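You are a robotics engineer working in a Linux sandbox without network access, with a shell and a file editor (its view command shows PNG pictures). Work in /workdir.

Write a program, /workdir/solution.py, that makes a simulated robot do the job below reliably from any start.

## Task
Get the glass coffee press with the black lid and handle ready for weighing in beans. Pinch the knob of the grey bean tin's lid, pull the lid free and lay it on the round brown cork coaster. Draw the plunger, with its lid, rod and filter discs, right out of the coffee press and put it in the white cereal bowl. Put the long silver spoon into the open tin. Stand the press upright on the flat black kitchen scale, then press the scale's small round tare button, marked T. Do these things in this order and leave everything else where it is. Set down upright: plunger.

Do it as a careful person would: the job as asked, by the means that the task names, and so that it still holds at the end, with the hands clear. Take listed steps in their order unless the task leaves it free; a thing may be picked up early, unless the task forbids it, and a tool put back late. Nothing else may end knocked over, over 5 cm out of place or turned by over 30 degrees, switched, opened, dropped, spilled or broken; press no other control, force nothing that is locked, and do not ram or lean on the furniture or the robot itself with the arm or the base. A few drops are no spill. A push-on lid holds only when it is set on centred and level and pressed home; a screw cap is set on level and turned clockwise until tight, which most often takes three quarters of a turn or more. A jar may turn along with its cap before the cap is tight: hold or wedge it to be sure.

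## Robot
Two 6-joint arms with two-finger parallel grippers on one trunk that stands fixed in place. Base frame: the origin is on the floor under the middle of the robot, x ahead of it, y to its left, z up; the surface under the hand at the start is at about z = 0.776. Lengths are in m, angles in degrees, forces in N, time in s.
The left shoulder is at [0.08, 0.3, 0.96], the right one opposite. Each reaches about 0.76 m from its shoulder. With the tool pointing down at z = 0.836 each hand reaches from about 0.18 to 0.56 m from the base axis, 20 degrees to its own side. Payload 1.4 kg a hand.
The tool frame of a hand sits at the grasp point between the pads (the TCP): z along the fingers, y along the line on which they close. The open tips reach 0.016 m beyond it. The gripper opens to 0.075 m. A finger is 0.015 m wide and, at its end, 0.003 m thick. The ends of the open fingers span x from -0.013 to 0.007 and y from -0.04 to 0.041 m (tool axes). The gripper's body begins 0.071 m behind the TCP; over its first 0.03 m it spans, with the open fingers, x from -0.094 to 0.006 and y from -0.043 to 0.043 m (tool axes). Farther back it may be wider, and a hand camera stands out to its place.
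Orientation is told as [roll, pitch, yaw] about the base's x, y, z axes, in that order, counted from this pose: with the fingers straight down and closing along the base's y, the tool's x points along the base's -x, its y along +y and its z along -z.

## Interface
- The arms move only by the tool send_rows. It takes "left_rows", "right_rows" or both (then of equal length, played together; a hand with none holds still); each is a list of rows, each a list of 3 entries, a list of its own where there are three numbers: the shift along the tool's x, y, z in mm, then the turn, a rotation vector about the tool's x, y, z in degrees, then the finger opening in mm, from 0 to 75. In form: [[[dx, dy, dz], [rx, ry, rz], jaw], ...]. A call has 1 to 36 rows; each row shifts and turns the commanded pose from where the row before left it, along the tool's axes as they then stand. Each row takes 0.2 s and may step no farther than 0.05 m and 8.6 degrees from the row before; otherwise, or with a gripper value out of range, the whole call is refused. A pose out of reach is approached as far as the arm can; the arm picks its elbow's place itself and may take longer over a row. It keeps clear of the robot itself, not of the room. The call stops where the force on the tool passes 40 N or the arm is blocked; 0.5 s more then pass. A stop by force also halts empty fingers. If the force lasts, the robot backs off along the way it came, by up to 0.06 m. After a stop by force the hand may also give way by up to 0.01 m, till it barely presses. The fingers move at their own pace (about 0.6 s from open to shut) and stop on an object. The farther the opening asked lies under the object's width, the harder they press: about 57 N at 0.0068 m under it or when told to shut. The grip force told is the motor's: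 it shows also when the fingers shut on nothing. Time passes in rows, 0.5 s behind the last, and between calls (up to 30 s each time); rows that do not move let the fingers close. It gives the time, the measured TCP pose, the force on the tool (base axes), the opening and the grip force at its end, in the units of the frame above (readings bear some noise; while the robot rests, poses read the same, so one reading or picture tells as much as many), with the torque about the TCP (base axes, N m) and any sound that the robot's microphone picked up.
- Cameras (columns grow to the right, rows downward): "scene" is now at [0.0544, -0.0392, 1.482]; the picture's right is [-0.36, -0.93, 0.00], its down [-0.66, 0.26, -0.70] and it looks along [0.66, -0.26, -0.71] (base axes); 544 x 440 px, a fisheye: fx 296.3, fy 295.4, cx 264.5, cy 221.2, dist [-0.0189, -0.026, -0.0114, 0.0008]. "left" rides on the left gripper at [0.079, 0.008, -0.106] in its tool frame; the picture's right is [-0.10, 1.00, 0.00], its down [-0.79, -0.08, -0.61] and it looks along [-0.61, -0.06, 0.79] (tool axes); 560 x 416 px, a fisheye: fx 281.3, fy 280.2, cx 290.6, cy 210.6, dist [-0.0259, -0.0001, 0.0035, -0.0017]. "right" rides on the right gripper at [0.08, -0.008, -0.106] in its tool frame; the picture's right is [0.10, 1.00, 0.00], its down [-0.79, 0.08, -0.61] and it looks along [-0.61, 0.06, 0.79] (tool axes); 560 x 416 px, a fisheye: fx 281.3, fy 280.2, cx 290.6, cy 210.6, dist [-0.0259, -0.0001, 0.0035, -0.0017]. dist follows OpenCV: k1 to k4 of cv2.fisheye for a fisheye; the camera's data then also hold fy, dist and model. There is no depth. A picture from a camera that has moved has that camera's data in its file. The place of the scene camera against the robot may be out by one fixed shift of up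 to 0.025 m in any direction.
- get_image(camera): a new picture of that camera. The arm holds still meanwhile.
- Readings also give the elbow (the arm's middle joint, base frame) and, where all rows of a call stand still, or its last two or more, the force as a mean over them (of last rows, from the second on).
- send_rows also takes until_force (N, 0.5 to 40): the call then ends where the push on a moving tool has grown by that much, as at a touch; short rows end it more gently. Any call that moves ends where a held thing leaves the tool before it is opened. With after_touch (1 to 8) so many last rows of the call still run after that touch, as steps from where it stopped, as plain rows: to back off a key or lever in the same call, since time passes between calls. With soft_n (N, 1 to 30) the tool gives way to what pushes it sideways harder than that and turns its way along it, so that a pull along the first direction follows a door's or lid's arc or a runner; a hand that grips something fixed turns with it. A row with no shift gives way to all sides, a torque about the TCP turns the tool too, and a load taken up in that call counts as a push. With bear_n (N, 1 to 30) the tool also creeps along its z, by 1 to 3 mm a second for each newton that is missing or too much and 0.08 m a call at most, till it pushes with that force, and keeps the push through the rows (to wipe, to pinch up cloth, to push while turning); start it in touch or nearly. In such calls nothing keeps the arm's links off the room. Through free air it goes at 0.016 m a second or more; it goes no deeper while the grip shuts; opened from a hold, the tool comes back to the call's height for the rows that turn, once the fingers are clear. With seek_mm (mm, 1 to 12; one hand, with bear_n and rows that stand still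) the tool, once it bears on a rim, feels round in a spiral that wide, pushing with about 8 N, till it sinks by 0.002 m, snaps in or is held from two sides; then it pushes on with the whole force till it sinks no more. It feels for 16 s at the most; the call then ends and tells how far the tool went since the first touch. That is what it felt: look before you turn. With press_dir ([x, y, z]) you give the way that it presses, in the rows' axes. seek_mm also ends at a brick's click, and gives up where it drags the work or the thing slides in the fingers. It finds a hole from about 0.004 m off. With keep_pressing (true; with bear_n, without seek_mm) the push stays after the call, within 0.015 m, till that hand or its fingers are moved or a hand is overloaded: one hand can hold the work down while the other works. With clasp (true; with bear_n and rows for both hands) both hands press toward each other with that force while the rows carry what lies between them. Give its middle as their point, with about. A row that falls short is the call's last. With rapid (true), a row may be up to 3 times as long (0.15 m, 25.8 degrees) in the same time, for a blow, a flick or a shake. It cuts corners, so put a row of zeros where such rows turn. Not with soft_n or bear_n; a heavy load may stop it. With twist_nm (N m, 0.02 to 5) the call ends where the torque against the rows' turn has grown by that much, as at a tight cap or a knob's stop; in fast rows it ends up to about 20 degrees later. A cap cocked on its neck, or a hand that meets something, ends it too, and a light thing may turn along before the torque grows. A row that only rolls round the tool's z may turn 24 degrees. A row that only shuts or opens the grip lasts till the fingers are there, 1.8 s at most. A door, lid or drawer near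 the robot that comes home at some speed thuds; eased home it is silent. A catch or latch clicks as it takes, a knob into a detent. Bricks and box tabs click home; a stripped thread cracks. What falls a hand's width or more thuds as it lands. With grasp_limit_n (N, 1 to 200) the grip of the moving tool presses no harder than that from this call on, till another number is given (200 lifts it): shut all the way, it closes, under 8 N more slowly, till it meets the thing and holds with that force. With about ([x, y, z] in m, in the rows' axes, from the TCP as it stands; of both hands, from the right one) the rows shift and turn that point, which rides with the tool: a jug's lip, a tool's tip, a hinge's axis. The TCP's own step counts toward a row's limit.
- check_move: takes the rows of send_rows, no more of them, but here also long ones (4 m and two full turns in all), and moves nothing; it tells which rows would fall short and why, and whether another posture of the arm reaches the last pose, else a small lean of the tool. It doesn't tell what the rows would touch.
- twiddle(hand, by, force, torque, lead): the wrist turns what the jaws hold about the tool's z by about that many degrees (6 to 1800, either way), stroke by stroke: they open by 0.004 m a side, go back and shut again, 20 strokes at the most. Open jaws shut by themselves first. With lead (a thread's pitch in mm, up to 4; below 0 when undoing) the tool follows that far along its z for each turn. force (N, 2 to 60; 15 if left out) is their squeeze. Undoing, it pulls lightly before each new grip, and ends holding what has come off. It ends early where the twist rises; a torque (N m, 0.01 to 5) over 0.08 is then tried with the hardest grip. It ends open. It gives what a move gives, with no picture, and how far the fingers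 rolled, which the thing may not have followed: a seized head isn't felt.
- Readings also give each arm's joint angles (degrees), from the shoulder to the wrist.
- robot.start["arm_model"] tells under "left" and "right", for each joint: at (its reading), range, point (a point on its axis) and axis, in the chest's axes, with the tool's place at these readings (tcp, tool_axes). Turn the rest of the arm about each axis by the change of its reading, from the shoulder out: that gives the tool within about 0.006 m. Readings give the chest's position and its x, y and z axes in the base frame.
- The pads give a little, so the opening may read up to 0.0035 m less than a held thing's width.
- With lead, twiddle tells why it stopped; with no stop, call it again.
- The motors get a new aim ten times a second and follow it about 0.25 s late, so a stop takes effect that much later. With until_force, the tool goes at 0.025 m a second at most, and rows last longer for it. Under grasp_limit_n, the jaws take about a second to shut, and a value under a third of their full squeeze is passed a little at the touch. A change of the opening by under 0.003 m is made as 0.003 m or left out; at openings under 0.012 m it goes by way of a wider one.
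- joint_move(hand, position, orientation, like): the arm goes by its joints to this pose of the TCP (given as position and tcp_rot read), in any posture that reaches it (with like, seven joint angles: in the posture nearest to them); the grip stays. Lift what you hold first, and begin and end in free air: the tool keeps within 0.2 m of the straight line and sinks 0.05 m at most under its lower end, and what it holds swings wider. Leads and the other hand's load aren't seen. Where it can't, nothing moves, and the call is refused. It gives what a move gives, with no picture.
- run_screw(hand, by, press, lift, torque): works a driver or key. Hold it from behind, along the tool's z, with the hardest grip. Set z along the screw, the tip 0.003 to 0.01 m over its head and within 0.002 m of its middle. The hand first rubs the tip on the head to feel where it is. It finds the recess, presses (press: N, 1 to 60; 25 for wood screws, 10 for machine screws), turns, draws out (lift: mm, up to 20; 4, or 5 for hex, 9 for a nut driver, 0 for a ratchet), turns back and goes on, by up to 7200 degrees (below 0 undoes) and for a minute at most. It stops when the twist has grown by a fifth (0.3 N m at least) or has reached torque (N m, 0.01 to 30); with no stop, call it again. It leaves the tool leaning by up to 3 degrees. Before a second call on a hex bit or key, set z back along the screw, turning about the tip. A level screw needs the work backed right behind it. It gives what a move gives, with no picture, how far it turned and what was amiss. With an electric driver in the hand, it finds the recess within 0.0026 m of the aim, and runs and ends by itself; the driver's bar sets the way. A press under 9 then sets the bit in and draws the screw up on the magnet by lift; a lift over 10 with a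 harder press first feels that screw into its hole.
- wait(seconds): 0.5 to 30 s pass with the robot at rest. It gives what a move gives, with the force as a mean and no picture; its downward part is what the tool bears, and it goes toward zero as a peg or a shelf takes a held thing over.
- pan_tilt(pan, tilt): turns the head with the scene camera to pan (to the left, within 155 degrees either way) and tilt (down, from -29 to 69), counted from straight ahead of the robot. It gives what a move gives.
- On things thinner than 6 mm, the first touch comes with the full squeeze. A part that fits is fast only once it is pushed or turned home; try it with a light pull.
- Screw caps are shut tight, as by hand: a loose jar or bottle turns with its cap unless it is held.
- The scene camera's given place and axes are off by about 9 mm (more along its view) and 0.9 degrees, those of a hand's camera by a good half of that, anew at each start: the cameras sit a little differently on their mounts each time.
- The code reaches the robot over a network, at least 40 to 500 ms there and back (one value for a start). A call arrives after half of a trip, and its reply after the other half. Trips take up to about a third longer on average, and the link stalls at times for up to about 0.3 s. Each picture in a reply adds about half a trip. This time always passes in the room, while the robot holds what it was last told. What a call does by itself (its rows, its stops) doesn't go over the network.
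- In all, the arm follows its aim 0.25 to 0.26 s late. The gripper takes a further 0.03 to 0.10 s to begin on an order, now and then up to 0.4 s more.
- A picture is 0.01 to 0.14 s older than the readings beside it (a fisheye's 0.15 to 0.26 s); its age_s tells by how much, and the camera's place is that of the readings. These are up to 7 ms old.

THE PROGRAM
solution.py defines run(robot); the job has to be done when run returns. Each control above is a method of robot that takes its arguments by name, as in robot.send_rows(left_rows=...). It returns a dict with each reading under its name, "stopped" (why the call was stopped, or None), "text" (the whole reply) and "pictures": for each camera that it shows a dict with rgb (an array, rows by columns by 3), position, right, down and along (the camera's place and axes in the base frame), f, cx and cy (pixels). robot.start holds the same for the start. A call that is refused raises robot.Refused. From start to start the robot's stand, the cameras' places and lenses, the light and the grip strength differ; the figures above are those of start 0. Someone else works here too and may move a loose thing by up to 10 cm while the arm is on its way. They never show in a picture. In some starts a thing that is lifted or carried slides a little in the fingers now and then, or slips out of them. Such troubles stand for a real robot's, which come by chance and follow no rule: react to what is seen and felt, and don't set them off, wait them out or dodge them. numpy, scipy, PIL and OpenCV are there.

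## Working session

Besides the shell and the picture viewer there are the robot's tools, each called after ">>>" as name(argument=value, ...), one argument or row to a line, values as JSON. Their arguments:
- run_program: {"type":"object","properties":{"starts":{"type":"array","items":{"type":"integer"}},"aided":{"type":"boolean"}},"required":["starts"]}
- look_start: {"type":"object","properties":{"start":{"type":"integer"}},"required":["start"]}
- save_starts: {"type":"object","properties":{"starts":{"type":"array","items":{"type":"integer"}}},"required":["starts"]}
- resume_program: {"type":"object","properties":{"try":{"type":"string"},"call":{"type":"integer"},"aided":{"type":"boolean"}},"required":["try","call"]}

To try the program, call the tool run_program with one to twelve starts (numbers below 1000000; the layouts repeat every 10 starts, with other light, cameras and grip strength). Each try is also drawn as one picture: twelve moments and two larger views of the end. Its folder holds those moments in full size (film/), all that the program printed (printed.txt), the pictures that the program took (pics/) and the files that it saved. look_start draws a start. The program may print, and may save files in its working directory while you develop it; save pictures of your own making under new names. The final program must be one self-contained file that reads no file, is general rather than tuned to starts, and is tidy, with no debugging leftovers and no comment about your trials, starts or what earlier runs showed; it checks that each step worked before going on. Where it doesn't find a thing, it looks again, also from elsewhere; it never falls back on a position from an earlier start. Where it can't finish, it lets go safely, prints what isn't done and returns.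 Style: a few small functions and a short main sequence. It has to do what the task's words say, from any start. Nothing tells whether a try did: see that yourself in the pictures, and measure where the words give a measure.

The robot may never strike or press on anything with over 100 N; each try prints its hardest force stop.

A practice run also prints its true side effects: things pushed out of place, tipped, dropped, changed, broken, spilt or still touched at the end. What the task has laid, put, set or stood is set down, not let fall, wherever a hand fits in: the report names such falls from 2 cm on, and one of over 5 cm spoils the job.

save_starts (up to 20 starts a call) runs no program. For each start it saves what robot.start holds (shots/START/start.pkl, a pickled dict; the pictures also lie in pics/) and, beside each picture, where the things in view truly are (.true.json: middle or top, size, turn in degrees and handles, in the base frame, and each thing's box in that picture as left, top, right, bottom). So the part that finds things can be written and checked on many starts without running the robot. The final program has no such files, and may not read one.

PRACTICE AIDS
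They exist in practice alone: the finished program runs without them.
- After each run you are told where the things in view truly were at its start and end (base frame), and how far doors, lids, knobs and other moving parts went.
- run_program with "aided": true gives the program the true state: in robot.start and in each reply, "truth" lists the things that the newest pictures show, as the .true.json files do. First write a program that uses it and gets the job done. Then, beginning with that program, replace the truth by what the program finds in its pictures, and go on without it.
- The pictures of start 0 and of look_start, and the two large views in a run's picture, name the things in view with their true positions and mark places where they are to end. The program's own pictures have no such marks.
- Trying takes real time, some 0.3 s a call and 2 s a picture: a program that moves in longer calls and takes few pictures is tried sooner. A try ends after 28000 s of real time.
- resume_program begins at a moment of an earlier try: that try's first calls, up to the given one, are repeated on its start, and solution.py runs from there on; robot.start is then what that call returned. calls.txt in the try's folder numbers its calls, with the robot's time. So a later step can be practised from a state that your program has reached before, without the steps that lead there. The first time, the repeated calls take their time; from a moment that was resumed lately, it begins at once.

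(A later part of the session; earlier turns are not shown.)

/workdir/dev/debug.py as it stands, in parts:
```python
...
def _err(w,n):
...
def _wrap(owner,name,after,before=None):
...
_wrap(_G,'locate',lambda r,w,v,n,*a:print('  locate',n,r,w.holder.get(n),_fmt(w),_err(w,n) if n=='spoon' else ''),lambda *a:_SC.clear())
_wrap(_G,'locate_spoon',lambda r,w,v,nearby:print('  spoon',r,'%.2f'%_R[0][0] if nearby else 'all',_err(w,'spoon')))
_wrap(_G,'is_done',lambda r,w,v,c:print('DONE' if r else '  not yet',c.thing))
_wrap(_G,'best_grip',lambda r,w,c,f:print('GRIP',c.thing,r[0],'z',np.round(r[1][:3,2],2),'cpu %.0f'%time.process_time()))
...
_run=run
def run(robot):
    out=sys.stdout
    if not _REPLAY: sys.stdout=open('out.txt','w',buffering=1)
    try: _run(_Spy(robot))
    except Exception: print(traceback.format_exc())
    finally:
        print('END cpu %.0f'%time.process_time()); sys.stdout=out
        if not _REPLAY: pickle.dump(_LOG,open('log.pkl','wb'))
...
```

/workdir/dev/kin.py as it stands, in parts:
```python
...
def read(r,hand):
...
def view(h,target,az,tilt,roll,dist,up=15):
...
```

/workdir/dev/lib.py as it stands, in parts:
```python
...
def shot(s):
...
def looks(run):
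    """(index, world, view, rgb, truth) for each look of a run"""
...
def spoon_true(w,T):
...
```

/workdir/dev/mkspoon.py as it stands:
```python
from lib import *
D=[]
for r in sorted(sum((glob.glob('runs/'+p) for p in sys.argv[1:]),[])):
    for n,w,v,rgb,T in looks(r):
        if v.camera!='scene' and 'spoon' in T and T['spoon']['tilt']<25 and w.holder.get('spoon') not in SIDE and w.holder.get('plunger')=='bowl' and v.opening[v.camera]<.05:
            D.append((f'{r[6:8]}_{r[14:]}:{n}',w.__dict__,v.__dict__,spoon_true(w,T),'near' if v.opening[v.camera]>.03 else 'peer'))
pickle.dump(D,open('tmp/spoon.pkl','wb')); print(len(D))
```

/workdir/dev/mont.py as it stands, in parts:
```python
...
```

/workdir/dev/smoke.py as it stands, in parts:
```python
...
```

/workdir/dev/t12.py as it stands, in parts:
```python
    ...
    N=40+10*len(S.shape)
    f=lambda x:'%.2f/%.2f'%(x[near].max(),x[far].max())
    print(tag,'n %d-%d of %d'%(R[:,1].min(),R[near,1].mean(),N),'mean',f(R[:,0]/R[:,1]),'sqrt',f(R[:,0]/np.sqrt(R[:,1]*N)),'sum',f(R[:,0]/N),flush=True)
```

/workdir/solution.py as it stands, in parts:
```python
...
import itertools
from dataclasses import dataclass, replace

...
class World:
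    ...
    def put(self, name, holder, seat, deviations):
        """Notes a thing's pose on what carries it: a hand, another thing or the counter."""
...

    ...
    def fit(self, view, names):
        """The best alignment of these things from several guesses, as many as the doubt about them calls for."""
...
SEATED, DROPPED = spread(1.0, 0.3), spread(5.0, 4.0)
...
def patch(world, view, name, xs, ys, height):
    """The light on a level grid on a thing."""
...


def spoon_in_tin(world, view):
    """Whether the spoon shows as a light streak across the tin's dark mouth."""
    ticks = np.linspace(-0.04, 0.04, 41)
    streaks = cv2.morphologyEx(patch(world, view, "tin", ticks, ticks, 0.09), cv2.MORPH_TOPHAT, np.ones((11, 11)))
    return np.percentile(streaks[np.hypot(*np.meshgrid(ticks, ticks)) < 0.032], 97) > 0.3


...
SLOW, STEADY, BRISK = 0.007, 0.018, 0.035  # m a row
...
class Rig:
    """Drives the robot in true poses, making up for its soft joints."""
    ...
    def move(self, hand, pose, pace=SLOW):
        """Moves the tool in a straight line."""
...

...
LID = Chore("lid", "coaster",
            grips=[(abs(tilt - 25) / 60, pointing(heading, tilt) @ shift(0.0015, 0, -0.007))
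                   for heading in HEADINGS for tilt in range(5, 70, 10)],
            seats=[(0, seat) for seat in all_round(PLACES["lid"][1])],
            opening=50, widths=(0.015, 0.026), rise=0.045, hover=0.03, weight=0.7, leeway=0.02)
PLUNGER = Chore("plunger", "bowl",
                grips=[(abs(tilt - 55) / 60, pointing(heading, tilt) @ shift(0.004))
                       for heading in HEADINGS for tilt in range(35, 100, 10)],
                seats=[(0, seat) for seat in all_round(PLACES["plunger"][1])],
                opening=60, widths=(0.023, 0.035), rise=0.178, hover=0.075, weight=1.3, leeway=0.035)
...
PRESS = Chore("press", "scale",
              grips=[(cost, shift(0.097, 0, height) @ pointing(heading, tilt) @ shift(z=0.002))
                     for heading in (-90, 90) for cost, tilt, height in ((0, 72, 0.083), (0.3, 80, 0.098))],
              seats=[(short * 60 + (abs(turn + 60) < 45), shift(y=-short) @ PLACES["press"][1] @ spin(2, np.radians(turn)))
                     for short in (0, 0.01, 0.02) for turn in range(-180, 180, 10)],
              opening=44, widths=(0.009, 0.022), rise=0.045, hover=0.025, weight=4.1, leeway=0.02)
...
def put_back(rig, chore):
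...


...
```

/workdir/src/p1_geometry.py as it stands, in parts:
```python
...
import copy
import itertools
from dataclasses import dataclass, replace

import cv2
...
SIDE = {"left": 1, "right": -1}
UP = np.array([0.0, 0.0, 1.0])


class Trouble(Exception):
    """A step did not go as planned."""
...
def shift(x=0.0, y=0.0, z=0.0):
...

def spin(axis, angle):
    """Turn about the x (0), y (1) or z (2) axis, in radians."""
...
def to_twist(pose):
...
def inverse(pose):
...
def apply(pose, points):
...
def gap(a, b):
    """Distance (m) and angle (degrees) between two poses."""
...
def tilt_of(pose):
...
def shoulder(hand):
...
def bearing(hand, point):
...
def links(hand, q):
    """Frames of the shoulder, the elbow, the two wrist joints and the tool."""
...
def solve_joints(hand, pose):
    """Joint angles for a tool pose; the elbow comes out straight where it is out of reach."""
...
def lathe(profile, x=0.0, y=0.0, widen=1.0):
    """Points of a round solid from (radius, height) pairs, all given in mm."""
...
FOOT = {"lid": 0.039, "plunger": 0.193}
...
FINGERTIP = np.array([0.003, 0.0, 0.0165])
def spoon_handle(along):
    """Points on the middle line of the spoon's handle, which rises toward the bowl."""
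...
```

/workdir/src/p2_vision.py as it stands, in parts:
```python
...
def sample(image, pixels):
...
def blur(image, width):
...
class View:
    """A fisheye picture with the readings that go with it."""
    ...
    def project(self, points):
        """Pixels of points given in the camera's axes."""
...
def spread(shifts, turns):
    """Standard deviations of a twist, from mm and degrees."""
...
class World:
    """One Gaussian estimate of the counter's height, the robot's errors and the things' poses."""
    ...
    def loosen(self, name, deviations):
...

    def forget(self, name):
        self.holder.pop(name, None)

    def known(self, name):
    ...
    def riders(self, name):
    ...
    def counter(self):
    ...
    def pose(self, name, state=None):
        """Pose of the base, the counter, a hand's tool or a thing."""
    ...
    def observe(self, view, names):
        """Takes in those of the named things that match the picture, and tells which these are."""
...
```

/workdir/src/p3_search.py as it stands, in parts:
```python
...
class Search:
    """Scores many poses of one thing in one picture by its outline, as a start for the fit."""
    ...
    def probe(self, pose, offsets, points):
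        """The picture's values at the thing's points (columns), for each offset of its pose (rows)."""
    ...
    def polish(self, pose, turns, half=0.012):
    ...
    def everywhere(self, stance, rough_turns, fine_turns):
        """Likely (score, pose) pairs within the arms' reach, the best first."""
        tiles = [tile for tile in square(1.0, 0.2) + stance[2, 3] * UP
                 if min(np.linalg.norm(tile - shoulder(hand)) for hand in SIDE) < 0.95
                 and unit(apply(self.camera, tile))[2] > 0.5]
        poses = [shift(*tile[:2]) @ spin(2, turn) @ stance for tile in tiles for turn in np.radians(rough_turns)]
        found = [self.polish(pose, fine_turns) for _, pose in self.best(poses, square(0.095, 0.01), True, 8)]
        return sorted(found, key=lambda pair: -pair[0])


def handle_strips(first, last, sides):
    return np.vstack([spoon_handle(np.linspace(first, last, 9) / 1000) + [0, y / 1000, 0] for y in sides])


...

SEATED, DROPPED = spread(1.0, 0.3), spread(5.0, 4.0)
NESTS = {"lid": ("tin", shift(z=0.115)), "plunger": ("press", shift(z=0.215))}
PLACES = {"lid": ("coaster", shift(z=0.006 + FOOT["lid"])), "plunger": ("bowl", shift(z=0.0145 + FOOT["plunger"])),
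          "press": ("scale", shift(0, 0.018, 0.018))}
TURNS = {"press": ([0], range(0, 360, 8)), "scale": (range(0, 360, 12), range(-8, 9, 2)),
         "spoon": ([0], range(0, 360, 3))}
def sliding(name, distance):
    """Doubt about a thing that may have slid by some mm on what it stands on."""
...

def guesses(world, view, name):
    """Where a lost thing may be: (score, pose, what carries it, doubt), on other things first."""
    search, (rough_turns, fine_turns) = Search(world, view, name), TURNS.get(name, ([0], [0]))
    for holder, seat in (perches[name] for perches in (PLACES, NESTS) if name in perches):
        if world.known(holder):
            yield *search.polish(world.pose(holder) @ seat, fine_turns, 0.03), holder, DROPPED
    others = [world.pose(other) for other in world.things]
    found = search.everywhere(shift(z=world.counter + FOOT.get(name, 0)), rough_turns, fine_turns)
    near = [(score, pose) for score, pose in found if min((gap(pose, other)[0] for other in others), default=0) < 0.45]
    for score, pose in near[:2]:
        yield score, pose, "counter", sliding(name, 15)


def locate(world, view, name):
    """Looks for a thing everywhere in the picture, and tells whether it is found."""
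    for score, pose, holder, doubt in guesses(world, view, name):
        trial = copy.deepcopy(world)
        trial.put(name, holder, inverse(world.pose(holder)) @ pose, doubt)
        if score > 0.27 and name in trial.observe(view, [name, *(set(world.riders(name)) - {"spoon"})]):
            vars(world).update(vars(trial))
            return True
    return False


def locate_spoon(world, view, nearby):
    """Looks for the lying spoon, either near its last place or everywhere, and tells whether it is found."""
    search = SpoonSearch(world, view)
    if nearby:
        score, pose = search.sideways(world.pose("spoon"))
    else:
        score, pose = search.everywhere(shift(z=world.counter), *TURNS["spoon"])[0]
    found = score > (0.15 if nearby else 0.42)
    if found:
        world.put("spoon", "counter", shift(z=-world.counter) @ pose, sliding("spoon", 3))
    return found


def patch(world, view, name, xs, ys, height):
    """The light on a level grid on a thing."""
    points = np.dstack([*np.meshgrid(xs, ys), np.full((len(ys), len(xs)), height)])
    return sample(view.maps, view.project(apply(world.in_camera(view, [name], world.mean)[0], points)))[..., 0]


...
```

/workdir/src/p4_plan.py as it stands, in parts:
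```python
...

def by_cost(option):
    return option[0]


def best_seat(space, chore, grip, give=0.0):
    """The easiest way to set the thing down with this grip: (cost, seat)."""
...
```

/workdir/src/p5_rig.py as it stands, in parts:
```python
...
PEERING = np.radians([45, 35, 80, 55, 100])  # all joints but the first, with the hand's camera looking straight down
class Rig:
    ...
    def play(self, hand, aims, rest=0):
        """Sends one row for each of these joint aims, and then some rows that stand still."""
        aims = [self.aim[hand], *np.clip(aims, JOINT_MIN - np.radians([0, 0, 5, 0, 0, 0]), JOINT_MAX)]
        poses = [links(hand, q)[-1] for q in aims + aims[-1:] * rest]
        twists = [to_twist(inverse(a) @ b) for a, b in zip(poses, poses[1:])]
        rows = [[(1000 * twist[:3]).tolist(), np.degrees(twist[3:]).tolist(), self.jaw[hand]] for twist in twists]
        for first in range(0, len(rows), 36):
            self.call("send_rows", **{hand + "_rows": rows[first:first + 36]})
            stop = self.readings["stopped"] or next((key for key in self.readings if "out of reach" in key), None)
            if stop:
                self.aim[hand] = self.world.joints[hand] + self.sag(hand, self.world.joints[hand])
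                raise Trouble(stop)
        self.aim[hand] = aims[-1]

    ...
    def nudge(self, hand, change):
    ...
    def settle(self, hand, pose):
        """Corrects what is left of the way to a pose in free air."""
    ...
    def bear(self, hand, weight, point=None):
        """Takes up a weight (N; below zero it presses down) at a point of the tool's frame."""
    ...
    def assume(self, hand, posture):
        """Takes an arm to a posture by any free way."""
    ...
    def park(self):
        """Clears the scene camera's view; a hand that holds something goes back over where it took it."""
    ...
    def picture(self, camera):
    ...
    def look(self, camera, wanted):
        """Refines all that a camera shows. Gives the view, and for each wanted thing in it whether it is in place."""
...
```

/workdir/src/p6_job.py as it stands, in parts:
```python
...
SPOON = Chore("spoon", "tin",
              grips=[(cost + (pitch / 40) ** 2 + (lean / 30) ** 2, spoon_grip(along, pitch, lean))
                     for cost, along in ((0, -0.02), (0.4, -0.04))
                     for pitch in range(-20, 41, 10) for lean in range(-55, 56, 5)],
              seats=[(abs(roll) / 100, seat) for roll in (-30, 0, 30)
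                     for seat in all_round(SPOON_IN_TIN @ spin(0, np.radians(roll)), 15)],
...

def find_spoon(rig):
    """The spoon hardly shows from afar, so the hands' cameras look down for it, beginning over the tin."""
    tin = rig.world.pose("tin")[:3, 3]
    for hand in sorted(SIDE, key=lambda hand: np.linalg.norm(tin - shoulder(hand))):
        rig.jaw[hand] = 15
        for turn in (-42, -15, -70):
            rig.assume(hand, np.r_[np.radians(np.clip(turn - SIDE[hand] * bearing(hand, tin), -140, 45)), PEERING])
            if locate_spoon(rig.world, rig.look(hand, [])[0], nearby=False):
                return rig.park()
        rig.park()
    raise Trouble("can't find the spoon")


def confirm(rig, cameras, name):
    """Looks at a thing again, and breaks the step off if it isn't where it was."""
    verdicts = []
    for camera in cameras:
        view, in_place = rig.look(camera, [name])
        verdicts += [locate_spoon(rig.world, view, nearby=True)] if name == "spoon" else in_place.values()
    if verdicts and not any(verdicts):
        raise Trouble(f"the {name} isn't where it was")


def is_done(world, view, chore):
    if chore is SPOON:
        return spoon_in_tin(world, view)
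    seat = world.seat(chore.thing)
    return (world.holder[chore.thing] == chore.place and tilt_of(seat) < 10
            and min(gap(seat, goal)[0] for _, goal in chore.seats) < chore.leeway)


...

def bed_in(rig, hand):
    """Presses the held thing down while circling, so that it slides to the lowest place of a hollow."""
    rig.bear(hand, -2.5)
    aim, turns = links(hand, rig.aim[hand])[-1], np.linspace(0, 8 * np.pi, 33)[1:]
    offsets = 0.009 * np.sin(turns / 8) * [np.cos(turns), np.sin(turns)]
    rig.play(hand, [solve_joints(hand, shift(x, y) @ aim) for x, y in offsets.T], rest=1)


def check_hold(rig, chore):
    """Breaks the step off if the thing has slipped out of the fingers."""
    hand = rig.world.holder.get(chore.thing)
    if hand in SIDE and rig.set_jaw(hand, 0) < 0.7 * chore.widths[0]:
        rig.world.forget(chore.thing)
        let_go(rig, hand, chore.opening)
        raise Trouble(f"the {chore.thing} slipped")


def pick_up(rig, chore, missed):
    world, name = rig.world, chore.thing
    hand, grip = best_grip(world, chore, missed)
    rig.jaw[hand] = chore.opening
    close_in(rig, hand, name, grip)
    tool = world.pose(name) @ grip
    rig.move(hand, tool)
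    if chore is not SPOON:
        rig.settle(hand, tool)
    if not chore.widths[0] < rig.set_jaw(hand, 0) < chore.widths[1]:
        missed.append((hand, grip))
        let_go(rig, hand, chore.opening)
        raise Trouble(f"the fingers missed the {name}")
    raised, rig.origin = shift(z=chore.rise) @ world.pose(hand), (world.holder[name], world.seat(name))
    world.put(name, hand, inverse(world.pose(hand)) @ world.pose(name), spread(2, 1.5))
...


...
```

View /workdir/tmp/m.png

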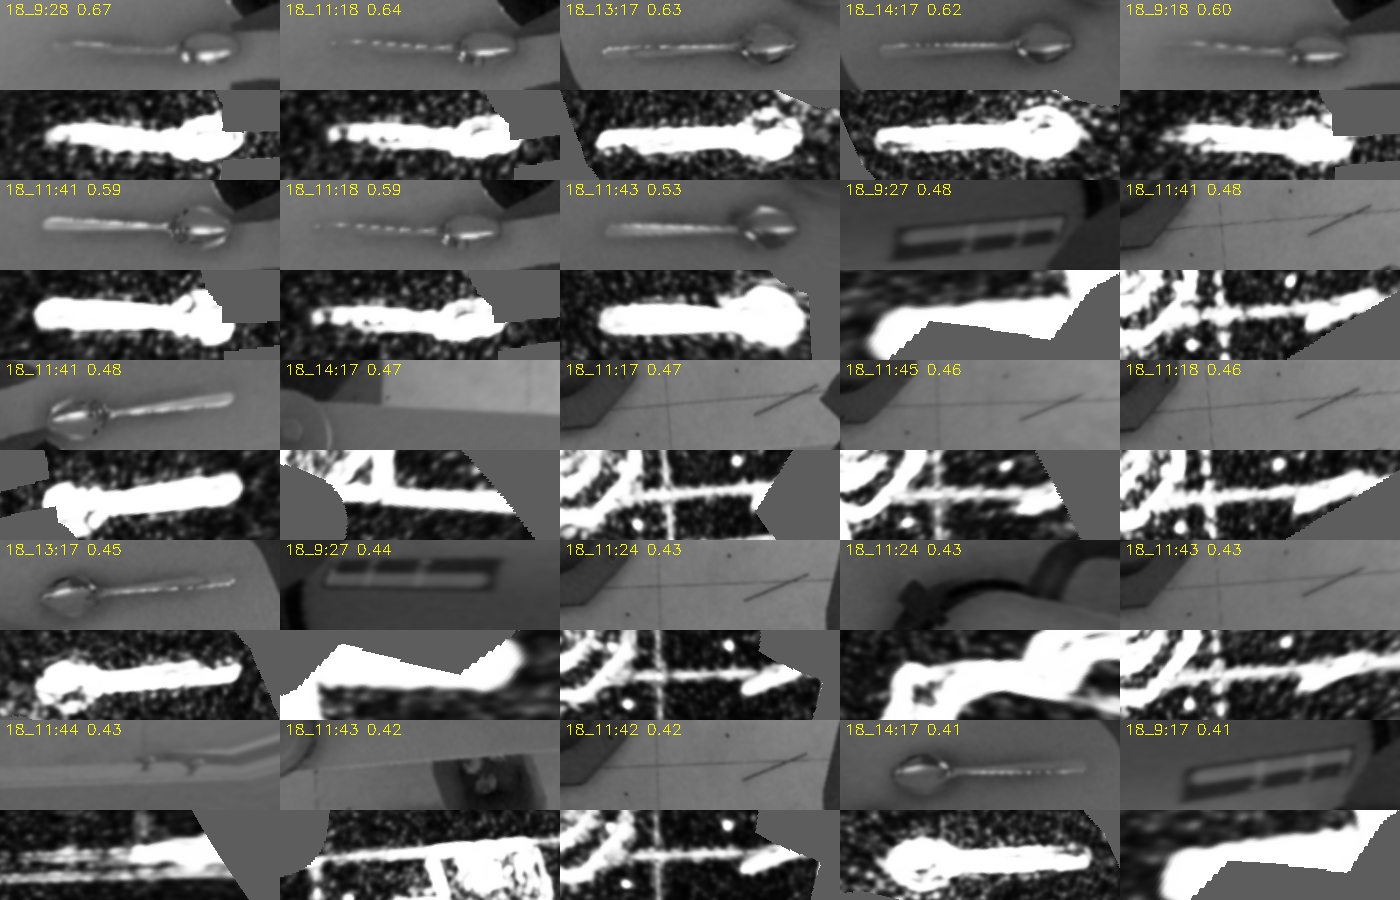

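```bash
cd /workdir && python - <<'EOF'
f='src/p3_search.py'; s=open(f).read()
a=s.index('def handle_strips'); b=s.index('SEATED, DROPPED')
s=s[:a]+'''def strip(first, last, *sides):
    """Points along the spoon and to its sides, given in mm."""
    return np.vstack([spoon_handle(np.linspace(first, last, 9) / 1000) + [0, y / 1000, 0] for y in sides])


class SpoonSearch(Search):
    """The mirroring spoon has no steady outline: it shows as fine detail and glints on the plain counter."""

    pivot = np.array([0.064, 0, 0])
    blob = [lathe([(8, 8), (17, 10)], x=64)[::4]], [lathe([(42, 0), (54, 0)], x=64)[::3]]
    whole = ([strip(38, 90, -8, -4, 0, 4, 8), strip(50, 78, 11, 16), strip(50, 78, -11, -16),
              strip(-30, 25, -3, 0, 3), strip(-90, -35, -4, 0, 4)],
             [strip(110, 130, -8, 0, 8), strip(40, 90, -40, -33, 33, 40), strip(-30, 15, -20, -15, 15, 20),
              strip(-100, -35, -20, -14, 14, 20), strip(-140, -110, -3, 3)])

    def __init__(self, world, view):
        super().__init__(world, view, "spoon")
        light = view.maps[..., 0]
        clear = cv2.erode(np.isfinite(self.image[..., 0]).astype(np.uint8), np.ones((7, 7))) > 0
        detail = blur(abs(blur(light, 0.8) - blur(light, 2)), 1.3)
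        detail = np.tanh((detail / max(3.5 * np.median(detail[clear]), 0.01)) ** 2)
        glints = cv2.morphologyEx(light, cv2.MORPH_TOPHAT, np.ones((15, 15)))
        self.image = np.where(clear[..., None], np.dstack([detail, glints]), np.nan)

    def match(self, pose, offsets, pattern, hidden):
        """How well the strips on the spoon are filled with detail, and those around it are free of it."""
        filled, free = ([self.probe(pose, offsets, points)[..., 0] for points in strips] for strips in pattern)
        shares = [np.nan_to_num(values, nan=hidden).mean(1) for values in filled + [1 - values for values in free]]
        return (np.mean(shares, 0) + np.min(shares, 0)) / 2

    def score(self, pose, offsets, rough):
        glint = np.nan_to_num(self.probe(pose, offsets, self.whole[0][0])[..., 1]).max(1)
        return self.match(pose, offsets, self.blob if rough else self.whole, 0.5) * np.minimum(0.5 + 2 * glint, 1)

    def sideways(self, pose):
        """The best (score, pose) close beside a pose, where parts of the spoon may be out of the picture."""
        offsets = np.outer(np.linspace(-0.012, 0.012, 17), pose[:3, 1])
        turned = {turn: pose @ spin(2, np.radians(turn)) for turn in range(-8, 9)}
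        return max(((score - abs(turn) / 200, shift(*offset) @ pose) for turn, pose in turned.items()
                    for score, offset in zip(self.match(pose, offsets, self.whole, 0.8), offsets)), key=first)


'''+s[b:]
open(f,'w').write(s)
import re
f='src/p4_plan.py'; s=open(f).read()
s=s.replace('def by_cost(option):\n    return option[0]\n\n\n','').replace('by_cost','first'); open(f,'w').write(s)
f='src/p6_job.py'; s=open(f).read().replace('by_cost','first'); open(f,'w').write(s)
f='src/p1_geometry.py'; s=open(f).read().replace('import itertools\n','import itertools\nimport operator\n').replace('UP = np.array([0.0, 0.0, 1.0])\n','UP = np.array([0.0, 0.0, 1.0])\nfirst = operator.itemgetter(0)\n'); open(f,'w').write(s)
f='src/p3_search.py'; s=open(f).read().replace('sorted(found, key=lambda pair: -pair[0])','sorted(found, key=first, reverse=True)').replace('def strip(first, last,','def strip(begin, end,').replace('np.linspace(first, last, 9)','np.linspace(begin, end, 9)'); open(f,'w').write(s)
f='src/p5_rig.py'; s=open(f).read().replace('for first in range(0, len(rows), 36)','for done in range(0, len(rows), 36)').replace('rows[first:first + 36]','rows[done:done + 36]'); open(f,'w').write(s)
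EOF
cat >> dev/mkspoon.py <<'EOF'
for s in range(60):
    st,T=shot(s); w=World(st)
    if 'spoon' not in T or 'bean tin' not in T: continue
    w.mean[w.slots['counter']]=T['bean tin']['foot_top_z'][0]
    D.append((f's{s}',w.__dict__,View('left',st['pictures']['left'],st).__dict__,spoon_true(w,T),'shot'))
pickle.dump(D,open('tmp/spoon.pkl','wb'))
EOF
cat > dev/t11.py <<'EOF'
from lib import *
D=pickle.load(open('tmp/spoon.pkl','rb')); R=[]
for tag,wd,vd,P,kind in D:
    if kind!=sys.argv[1]: continue
    w=World.__new__(World); w.__dict__=wd; v=View.__new__(View); v.__dict__=vd
    w.forget('spoon'); S=SpoonSearch(w,v)
    vis=np.isfinite(S.probe(P,np.zeros((1,3)),[[x,0,.008] for x in np.linspace(-.09,.09,10)])).mean()
    if kind!='near':
        c=S.everywhere(shift(z=w.counter),*TURNS['spoon']); ok=[gap(P,p)[0]<(.025 if kind=='peer' else .06) and gap(P,p)[1]<20 for _,p in c]
        g=max([x for x,o in zip(c,ok) if o],key=first,default=(0,P)); f=max([x for x,o in zip(c,ok) if not o],key=first); e=to_twist(inverse(P)@g[1])
        gl=lambda p:100*np.nan_to_num(S.probe(p,np.zeros((1,3)),S.whole[0][0])[...,1]).max()
        print(tag,'v%d'%(10*vis),'%d(%d)/%d(%d)'%(100*g[0],gl(g[1]),100*f[0],gl(f[1]))+('*' if gap(P,f[1])[0]<.15 else ''),'e%d,%d,%d'%(e[0]*1000,e[1]*1000,np.degrees(e[5])) if g[0] and kind=='peer' else '',end='| ',flush=True)
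    elif vis>.3 and tag not in ('18_11:25','18_11:26','18_11:46'):
        sc,p=S.sideways(P@shift(0,.005)@spin(2,.05)); e=to_twist(inverse(P)@p)
        R.append([100*S.sideways(P@shift(x,y))[0] for x,y in ((-.04,0),(-.008,0),(0,0),(.008,0),(.04,0),(0,.03))]+[e[1]*1000,np.degrees(e[5])])
print(np.percentile(R,[0,10,50,90,100],axis=0).round() if R else '')
EOF
export OMP_NUM_THREADS=1; python dev/mkspoon.py '01[468]*'; (python dev/t11.py near; python dev/t11.py peer) > tmp/a & python dev/t11.py shot; wait; cat tmp/a
```

```text
73
s0 v7 0(0)/68(35) | s1 v4 0(0)/65(35) | s2 v6 0(0)/69(33) | s3 v6 0(0)/63(38) | s4 v6 0(0)/66(39) | s5 v4 56(95)/62(29) | s6 v7 59(80)/70(30) | s7 v7 60(29)/63(26)* | s8 v4 0(0)/65(26) | s9 v7 48(71)/59(32) | s10 v7 0(3)/65(34) | s11 v6 54(69)/70(24)* | s12 v7 64(114)/60(25) | s13 v6 0(0)/67(26) | s14 v7 0(0)/63(67) | s15 v5 0(0)/71(36) | s16 v7 62(59)/66(45) | s17 v7 58(34)/60(42) | s18 v4 0(0)/64(35) | s19 v6 0(0)/63(36) | s20 v7 56(68)/58(36) | s21 v5 0(0)/64(25)* | s22 v6 0(0)/64(37) | s23 v6 0(0)/68(35) | s24 v7 0(0)/61(65) | s25 v5 0(0)/68(26) | s26 v7 60(56)/68(48) | s27 v9 0(37)/65(39) | s28 v4 0(0)/63(29) | s29 v6 0(0)/59(28)* | s30 v7 58(25)/62(39) | s31 v4 0(0)/65(27) | s32 v6 0(0)/63(57) | s33 v6 0(0)/65(33) | s34 v3 58(92)/59(35) | s35 v5 0(0)/73(24) | s36 v7 59(38)/68(85) | s37 v7 61(41)/63(41) | s38 v4 0(0)/64(26) | s39 v6 0(0)/66(34) | s40 v7 0(0)/62(29) | s41 v4 0(0)/65(28) | s42 v6 0(0)/68(60) | s43 v6 0(0)/64(29) | s44 v6 0(0)/61(36) | s45 v4 57(100)/63(24) | s46 v7 59(55)/68(29) | s47 v7 60(49)/61(42) | s48 v4 0(0)/64(27) | s49 v6 0(0)/59(27)* | s50 v7 59(30)/66(31) | s51 v5 0(0)/61(30) | s52 v6 0(0)/62(29)* | s53 v6 0(0)/63(24) | s54 v3 58(87)/64(34) | s55 v5 0(0)/63(28) | s56 v7 62(99)/69(68) | s57 v7 0(57)/63(45) | s58 v4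 0(0)/64(33) | s59 v6 0(0)/66(35) | 
[[37. 73. 68. 64. 36. 26. -7. -5.]
 [43. 78. 77. 75. 68. 29. -5. -1.]
 [50. 82. 82. 80. 71. 33. -1.  1.]
 [57. 85. 86. 84. 75. 38.  1.  3.]
 [61. 86. 86. 86. 81. 53.  5.  3.]]
18_11:17 v2 0(99)/67(24) | 18_11:18 v9 81(106)/60(25) e-4,1,1| 18_11:22 v3 0(108)/62(66) | 18_11:23 v9 72(90)/65(95)* e-9,1,1| 18_11:24 v0 0(0)/62(38) | 18_11:28 v2 0(116)/66(73) | 18_11:29 v9 74(103)/63(68)* e-13,0,1| 18_11:32 v2 0(109)/64(68) | 18_11:33 v9 70(90)/62(62)* e-11,0,1| 18_11:34 v0 0(0)/62(26) | 18_11:36 v3 0(105)/63(65) | 18_11:37 v9 72(105)/63(69)* e-12,0,1| 18_11:38 v0 0(0)/65(33) | 18_11:40 v3 0(110)/65(60) | 18_11:41 v9 73(93)/64(93)* e-9,-2,0| 18_11:42 v0 0(0)/63(48) | 18_11:43 v10 69(102)/70(49) e-9,-4,1| 18_11:44 v6 0(89)/66(63) | 18_11:45 v0 0(0)/72(62) | 18_13:17 v10 75(82)/63(25) e7,7,2| 18_14:17 v10 79(77)/60(53) e7,0,0| 18_9:17 v6 63(85)/65(48) e17,1,3| 18_9:18 v10 78(77)/60(26) e-8,-1,0| 18_9:22 v6 63(92)/68(47) e18,-1,6| 18_9:23 v10 81(93)/60(28) e-10,-1,3| 18_9:27 v5 62(95)/69(40) e8,2,3| 18_9:28 v9 79(92)/59(69) e-1,0,3| 18_9:32 v6 62(95)/71(45) e8,1,3| 18_9:33 v10 82(93)/60(26) e-4,-1,3| 18_9:37 v6 61(95)/68(41) e8,0,7| 18_9:38 v10 80(90)/61(34)* e-7,-1,3| 
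```

```bash
cd /workdir && cat > dev/t16.py <<'EOF'
from lib import *
D=pickle.load(open('tmp/spoon.pkl','rb')); R={}
Z=np.zeros((1,3))
def feats(S,p,w,v):
    g=[np.nan_to_num(S.probe(p,Z,S.whole[0][i])[0,:,1]) for i in (0,3,4)]
    ring=np.vstack(S.whole[1]); L=sample(v.maps,v.project(apply(S.camera@p,ring))[None])[0]; ok=np.isfinite(S.probe(p,Z,ring)[0,:,0])
    return [100*x for x in (g[0].max(),g[0].mean(),g[1].max(),g[1].mean(),g[2].max(),g[2].mean(),L[ok,0].std(),L[ok,1].std())]
for tag,wd,vd,P,kind in D:
    if kind=='shot' or tag in ('18_11:25','18_11:26','18_11:46'): continue
    w=World.__new__(World); w.__dict__=wd; v=View.__new__(View); v.__dict__=vd
    w.forget('spoon'); S=SpoonSearch(w,v)
    vis=np.isfinite(S.probe(P,Z,[[x,0,.008] for x in np.linspace(-.09,.09,10)])).mean()
    if vis>.85: R.setdefault(kind,[]).append(feats(S,S.sideways(P)[1],w,v))
    if kind=='peer':
        for sc,p in S.everywhere(shift(z=w.counter),*TURNS['spoon']):
            if sc>.55 and gap(P,p)[0]>.15: R.setdefault('false',[]).append(feats(S,p,w,v)+[100*gap(p,w.pose('tin'))[0]])
for k,x in R.items(): print(k,len(x)); print(np.percentile(x,[0,10,50,90,100],axis=0).round())
EOF
OMP_NUM_THREADS=1 python dev/t16.py
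```

```text
near 25
[[ 18.   3.   2.   1.  15.   4.   5.   0.]
 [ 67.   9.  32.  11.  17.   5.   6.   1.]
 [ 94.  13.  71.  23.  52.  16.   9.   1.]
 [110.  19.  92.  37.  68.  25.  12.   1.]
 [157.  22. 101.  38.  80.  31.  16.   2.]]
false 155
[[ 19.   2.   0.   0.   0.   0.   2.   1.  13.]
 [ 25.   4.   0.   0.   0.   0.   9.   1.  16.]
 [ 46.   9.  15.   4.   9.   3.  20.   2.  55.]
 [ 71.  21.  57.  14.  19.   7.  45.   4.  69.]
 [ 92.  38.  92.  39.  55.  20.  61.   9. 110.]]
peer 14
[[ 80.  16.  33.  13.  31.   7.   5.   1.]
 [ 90.  21.  39.  15.  33.   8.   5.   1.]
 [ 95.  24.  73.  36.  43.  16.   6.   1.]
 [105.  26.  93.  52.  77.  37.   7.   1.]
 [109.  27.  94.  54.  81.  38.   7.   1.]]
```

```bash
cd /workdir && cat > dev/ed.py <<'EOF'
def sub(f,a,b):
    f=__import__('glob').glob(f'/workdir/src/p{f}*')[0] if isinstance(f,int) else f
    s=open(f).read(); assert s.count(a)==1,(f,a,s.count(a)); open(f,'w').write(s.replace(a,b))
def span(f,a,z,b):
    f=__import__('glob').glob(f'/workdir/src/p{f}*')[0] if isinstance(f,int) else f
    s=open(f).read(); i=s.index(a); j=s.index(z,i) if z else len(s); open(f,'w').write(s[:i]+b+s[j:])
EOF
cd dev && python - <<'EOF'
from ed import *
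sub(3,'np.dstack([detail, glints])','np.dstack([detail, glints, light])')
span(3,'''        glint = np.nan_to_num(self.probe''','''    def sideways''','''        filled, free = pattern = self.blob if rough else self.whole
        glints = [np.nan_to_num(self.probe(pose, offsets, points)[..., 1]).max(1) for points in filled[:3]]
        uneven = np.ma.masked_invalid(self.probe(pose, offsets, np.vstack(free))[..., 2]).std(1).filled(1)
        return self.match(pose, offsets, pattern, 0.55) * (0.6 + np.minimum(glints, 0.4).mean(0)) - uneven

''')
span(3,'    whole = (','    def __init__(self, world, view):','''    whole = ([strip(36, 92, -8, -4, 0, 4, 8), strip(-30, 25, -3, 0, 3), strip(-92, -35, -4, 0, 4),
              strip(46, 82, 11, 16), strip(46, 82, -11, -16)],
             [strip(104, 130, -8, 0, 8), strip(40, 90, -40, -33, 33, 40), strip(-30, 24, -20, -15, 15, 20),
              strip(-100, -35, -20, -14, 14, 20), strip(-135, -104, -3, 3)])

''')
span(3,'def guesses','def patch','''def guesses(world, view, name):
    """Where a lost thing may be: (score, pose, what carries it, doubt), on other things first."""
    rough_turns, fine_turns = TURNS.get(name, ([0], [0]))
    for holder, seat in (perches[name] for perches in (PLACES, NESTS) if name in perches):
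        if world.known(holder):
            trial = world.supposing(name, holder, seat, DROPPED)
            yield *Search(trial, view, name).polish(trial.pose(name), fine_turns, 0.03), holder, DROPPED
    if name != "plunger":
        found = Search(world, view, name).everywhere(shift(z=world.counter + FOOT.get(name, 0)), rough_turns, fine_turns)
        marks, radius = ([name], 0.25) if world.known(name) else (world.things, 0.45)
        near = [pair for pair in found if min((gap(pair[1], world.pose(mark))[0] for mark in marks), default=0) < radius]
        for score, pose in near[:2]:
            yield score, pose, "counter", sliding(name, 15)


def locate(world, view, name):
    """Looks for a thing everywhere in the picture, and tells whether it is found."""
    for score, pose, holder, doubt in guesses(world, view, name):
        trial = world.supposing(name, holder, inverse(world.pose(holder)) @ pose, doubt)
        if score > 0.27 and name in trial.observe(view, [name, *(set(world.riders(name)) - {"spoon"})]):
            vars(world).update(vars(trial))
            return True
    return False


def note_spoon(world, score, pose):
    """Takes a sighting of the lying spoon if it is good enough, and tells whether it is."""
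    if score > 0.55:
        world.put("spoon", "counter", shift(z=-world.counter) @ pose, sliding("spoon", 3))
    return score > 0.55


def sight_spoon(world, view):
    """The likeliest (score, pose) of the lying spoon; far from the tin it is less likely."""
    found = SpoonSearch(world, view).everywhere(shift(z=world.counter), *TURNS["spoon"])
    return max(((score - 0.4 * max(gap(pose, world.pose("tin"))[0] - 0.3, 0), pose) for score, pose in found), key=first)


''')
sub(3,'"press": ([0], range(0, 360, 8))','"press": (range(0, 360, 45), range(0, 360, 8))')
sub(2,'''    def forget(self''','''    def supposing(self, *placement):
        trial = copy.deepcopy(self)
        trial.put(*placement)
        return trial

    def forget(self''')
span(6,'def find_spoon','def is_done','''def find_spoon(rig):
    """The spoon hardly shows from afar, so the hands' cameras sweep the counter for it, beginning over the tin."""
    tin = rig.world.pose("tin")[:3, 3]
    hands = sorted(SIDE, key=lambda hand: np.linalg.norm(tin - shoulder(hand)))
    for turns, hand in itertools.product([(-56, -42, -28, -14), (-84, -70, 0, 14)], hands):
        rig.jaw[hand], sightings = 15, []
        for turn in turns:
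            rig.assume(hand, np.r_[np.radians(np.clip(turn - SIDE[hand] * bearing(hand, tin), -140, 45)), PEERING])
            sightings.append(sight_spoon(rig.world, rig.look(hand, [])[0]))
        rig.park()
        if note_spoon(rig.world, *max(sightings, key=first)):
            return
    raise Trouble("can't find the spoon")


def confirm(rig, cameras, name):
    """Looks at a thing again, and breaks the step off if it isn't where it was."""
    world, verdicts = rig.world, []
    for camera in cameras:
        view, in_place = rig.look(camera, [name])
        verdicts += in_place.values()
        if name == "spoon":
            verdicts.append(note_spoon(world, *SpoonSearch(world, view).sideways(world.pose(name))))
    if verdicts and not any(verdicts):
        raise Trouble(f"the {name} isn't where it was")


''')
sub(6,'''def check_hold''','''def straighten(rig, hand):
    """The plunger swivels in the bowl and stands only if it is plumb, so its knob is moved till it is seen to be."""
    for _ in range(6):
        rig.world.loosen("plunger", spread(1, 3))
        rig.look(hand, ["plunger"])
        pose = rig.world.pose("plunger")
        if tilt_of(pose) < 0.8:
            return
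        aim = shift(*np.clip(-0.12 * pose[:2, 2], -0.015, 0.015)) @ links(hand, rig.aim[hand])[-1]
        rig.nudge(hand, solve_joints(hand, aim) - rig.aim[hand])


def check_hold''')
sub(6,'''        bed_in(rig, hand)
''','''        bed_in(rig, hand)
        straighten(rig, hand)
''')
sub(6,'''    if chore is not SPOON:
        rig.settle(hand, tool)
''','''    if chore is SPOON:
        rig.bear(hand, -2.5, FINGERTIP)
    else:
        rig.settle(hand, tool)
''')
span('debug.py',"_wrap(_G,'locate_spoon'","_wrap(_G,'is_done'","_wrap(_G,'note_spoon',lambda r,w,s,p:print('  spoon',r,'%.2f'%s,_err(w,'spoon')))\n")
EOF
cd ..; export OMP_NUM_THREADS=1; sed -i "s/'%d(%d)\/%d(%d)'%(100\*g\[0\],gl(g\[1\]),100\*f\[0\],gl(f\[1\]))/'%d\/%d'%(100*g[0],100*f[0])/" dev/t11.py; cat > dev/t17.py <<'EOF'
from lib import *
for r,i,name in (('018_start13',27,'press'),('018_start13',29,'press'),('018_start7',11,'plunger')):
    for n,w,v,rgb,T in looks('runs/'+r):
        if n==i: print(r,name,[(round(float(s),2),h) for s,p,h,d in guesses(w,v,name)],locate(w,v,name),w.holder.get(name))
EOF
(python dev/t11.py near; python dev/t17.py) > tmp/a 2>&1 & python dev/t11.py peer; wait; cat tmp/a
```

```text
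18_11:17 v2 50/45 e16,0,8| 18_11:18 v9 74/50* e-4,1,1| 18_11:22 v3 0/51* | 18_11:23 v9 66/53* e-10,0,1| 18_11:24 v0 0/48 | 18_11:28 v2 0/51* | 18_11:29 v9 68/52* e-7,1,0| 18_11:32 v2 51/47 e6,-11,19| 18_11:33 v9 64/52* e-9,1,0| 18_11:34 v0 0/49 | 18_11:36 v3 51/44 e6,-10,19| 18_11:37 v9 66/56* e-9,0,0| 18_11:38 v0 0/51 | 18_11:40 v3 51/46 e6,-11,19| 18_11:41 v9 66/54* e-9,-2,0| 18_11:42 v0 0/46 | 18_11:43 v10 64/46* e-5,-4,-4| 18_11:44 v6 50/50 e14,1,0| 18_11:45 v0 0/42 | 18_13:17 v10 70/43* e0,6,2| 18_14:17 v10 73/47* e-1,0,0| 18_9:17 v6 51/52 e20,2,3| 18_9:18 v10 71/51* e-1,0,3| 18_9:22 v6 52/57 e20,2,3| 18_9:23 v10 70/48* e-7,-1,3| 18_9:27 v5 40/57 e-10,-8,16| 18_9:28 v9 68/48* e-1,0,7| 18_9:32 v6 49/55 e23,2,0| 18_9:33 v10 74/50* e-4,-1,3| 18_9:37 v6 48/52 e12,0,7| 18_9:38 v10 70/53* e-1,0,7| 
[[40. 73. 71. 67. 41. 26. -7. -5.]
 [46. 76. 77. 75. 66. 29. -5. -1.]
 [51. 82. 82. 80. 69. 33. -1.  1.]
 [58. 85. 85. 83. 74. 38.  1.  3.]
 [62. 86. 86. 85. 77. 49.  5.  3.]]
018_start13 press [(0.04, 'scale'), (0.48, 'counter')] True counter
018_start13 press [(0.05, 'scale'), (0.47, 'counter')] True counter
018_start7 plunger [(0.19, 'bowl'), (0.24, 'press')] False None
```

```bash
cd /workdir/dev && python - <<'EOF'
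from ed import *
span(3,'def locate(','def note_spoon','''def locate(world, view, name):
    """Looks for a thing everywhere in the picture, and tells whether it is found."""
    names, trials = [name, *(set(world.riders(name)) - {"spoon"})], []
    for score, pose, holder, doubt in guesses(world, view, name):
        if score > (0.27 if holder == "counter" else 0.12):
            trial = world.supposing(name, holder, inverse(world.pose(holder)) @ pose, doubt)
            hits, seen, _ = trial.fit(view, names)[2][name]
            trials.append((hits / (seen + 2), trial))
    share, trial = max(trials, key=first, default=(0, None))
    found = share > 0.52 and name in trial.observe(view, names)
    if found:
        vars(world).update(vars(trial))
    return found


''')
s=open('../src/p3_search.py').read().replace('score > 0.55','score > 0.6'); open('../src/p3_search.py','w').write(s)
EOF
cd ..; export OMP_NUM_THREADS=1; python dev/t17.py; cat src/p*.py dev/debug.py > solution.py; python dev/smoke.py runs/018_start13 | grep -vE '^    \.|look' | cut -c1-150 | tail -22
```

```text
018_start13 press [(0.04, 'scale'), (0.48, 'counter')] True counter
018_start13 press [(0.05, 'scale'), (0.47, 'counter')] True counter
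018_start7 plunger [(0.19, 'bowl'), (0.24, 'press')] True press
    search [(0.42, [0.43, -0.12]), (0.2, [0.37, -0.7]), (0.19, [0.36, -0.68])]
  locate press True counter press:0.83/139(-13,-8,11 y0) plunger:0.70/44(-13,-8,11) 
    search [(0.63, [0.67, -0.07]), (0.32, [0.72, -0.79]), (0.31, [0.5, -0.05])]
  locate scale True counter scale:0.85/93(-3,-13,11 y-1) 
    search [(0.62, [0.46, 0.1]), (0.26, [0.65, -0.42]), (0.25, [0.35, 0.16])]
  locate tin True counter tin:0.66/34(-7,-8,11) lid:0.62/133(-7,-7,11) 
    search [(0.94, [0.39, 0.23]), (0.28, [0.39, -0.83]), (0.27, [0.49, -0.63])]
  locate coaster True counter coaster:0.96/95(-3,-3,11) 
    search [(0.65, [0.45, -0.31]), (0.35, [0.58, 0.87]), (0.34, [0.63, -0.45])]
  locate bowl True counter bowl:0.85/78(-15,-13,11) 
  not yet lid
GRIP lid left z [ 0.37 -0.21 -0.91] cpu 13
    !! 18 {'heard': 'pop'}
  released lid(-2,-3,2) plunger(-7,-6,2) press(-7,-5,2 y-1) scale(-4,-9,2 y-1) tin(-2,-5,2) coaster(0,-1,2) bowl(-10,-10,2)
DONE lid
  not yet plunger
GRIP plunger right z [-0.41  0.71 -0.57] cpu 18
END cpu 20diverged at 70
```

```bash
cd /workdir/dev && python - <<'EOF'
from ed import *
span(6,'def run(robot)',None,'''def persist(rig, step, chore):
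    """Repeats a step till it is seen to have worked; tells what went wrong if it never does."""
    missed = []
    for _ in range(8):
        try:
            if step(rig, chore, missed):
                return None
            reason = "the result doesn't look right"
        except Trouble as trouble:
            reason = str(trouble)
    return reason


def get_ready(rig):
    for name, (holder, seat) in NESTS.items():
        rig.world.put(name, holder, seat, SEATED)
    for hand in SIDE:
        with suppress(Trouble):
            rig.move(hand, shift(z=0.15) @ rig.world.pose(hand) @ spin(1, -0.2), BRISK)


def stand_clear(rig, chore):
    """Puts back what is still held, and parks the arms."""
    for _ in range(3):
        with suppress(Trouble):
            if chore and rig.world.holder.get(chore.thing) in SIDE:
                put_back(rig, chore)
            return rig.park()


STEPS = [("laying the tin's lid on the coaster", transfer, LID), ("standing the plunger in the bowl", transfer, PLUNGER),
         ("putting the spoon in the tin", transfer, SPOON), ("standing the press on the scale", transfer, PRESS),
         ("taring the scale", tare, None)]


def run(robot):
    rig = Rig(robot)
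    get_ready(rig)
    for done, (_, step, chore) in enumerate(STEPS):
        reason = persist(rig, step, chore)
        if reason:
            print(f"Not done ({reason}):", "; ".join(words for words, _, _ in STEPS[done:]))
            break
    stand_clear(rig, chore)
''')
sub(1,'from dataclasses','from contextlib import suppress\nfrom dataclasses')
open('debug.py','a').write('''
def _ti(s,*a): print('TROUBLE',*a); Exception.__init__(s,*a)
Trouble.__init__=_ti
_wrap(_G,'shows_zero',lambda r,*a:print('DONE tare' if r else 'TROUBLE not zero'))
''')
EOF
cd ..; cat > dev/t18.py <<'EOF'
from lib import *
A=[];B=[]
for r in sorted(sum((glob.glob('runs/'+p) for p in sys.argv[1:]),[])):
    z=[]
    for n,w,v,rgb,T in looks(r):
        if v.camera=='scene' and w.holder.get('lid')=='coaster' and not any(w.riders(h) for h in SIDE):
            ticks = np.linspace(-0.04, 0.04, 41)
            st = cv2.morphologyEx(patch(w, v, "tin", ticks, ticks, 0.09), cv2.MORPH_TOPHAT, np.ones((11, 11)))
            (A if w.holder.get('spoon')=='tin' else B).append(np.percentile(st[np.hypot(*np.meshgrid(ticks, ticks)) < 0.032], 97))
        if v.camera in SIDE and w.holder.get('press')=='scale' and v.opening[v.camera]<.005:
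            ticks = np.linspace(-0.027, 0.027, 55)
            ink = np.ptp(patch(w, v, "scale", ticks, np.linspace(-0.093, -0.077, 17), 0.018), axis=0)
            z.append('%.2f/%.2f'%(ink[abs(ticks) > 0.02].mean(),ink[abs(ticks) < 0.016].mean()))
    if z: print(r[5:],*z)
print('in',np.percentile(A,[0,10,50,100]).round(2),'out',np.percentile(B,[0,50,90,100]).round(2))
EOF
OMP_NUM_THREADS=1 python dev/t18.py '01[468]*'; cat src/p*.py dev/debug.py > solution.py;  OMP_NUM_THREADS=1 python dev/smoke.py runs/018_start13 | tail -1
```

```text
014_start1 0.40/0.43 0.39/0.41 0.03/0.41 0.04/0.41 0.03/0.41
014_start3 0.36/0.42 0.37/0.38 0.05/0.39 0.05/0.40 0.04/0.39
014_start5 0.31/0.32 0.27/0.31 0.04/0.41 0.05/0.39 0.04/0.40
016_start0 0.38/0.42 0.39/0.38 0.04/0.41
016_start2 0.42/0.43 0.43/0.40 0.03/0.42
016_start4 0.38/0.44 0.42/0.41 0.04/0.42
016_start6 0.33/0.37 0.30/0.32 0.06/0.34
016_start8 0.38/0.40 0.40/0.39 0.06/0.39
018_start13 0.38/0.42 0.37/0.40 0.03/0.41
018_start14 0.41/0.43 0.43/0.41 0.04/0.42
018_start9 0.33/0.39 0.33/0.42 0.03/0.42
in [0.52 0.89 1.29 1.55] out [0.04 0.12 0.19 0.37]
END cpu 20diverged at 70
```

```bash
cd /workdir/dev && python - <<'EOF'
from ed import *
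sub(3,'''    return np.percentile(streaks[np.hypot(*np.meshgrid(ticks, ticks)) < 0.032], 97) > 0.3''','''    needed = 0.3 if world.holder.get("spoon") == "tin" else 0.6
    return np.percentile(streaks[np.hypot(*np.meshgrid(ticks, ticks)) < 0.032], 97) > needed''')
EOF
cd ..; cat src/p*.py dev/debug.py > solution.py; python -c "import solution"
```

```text
(no output)
```

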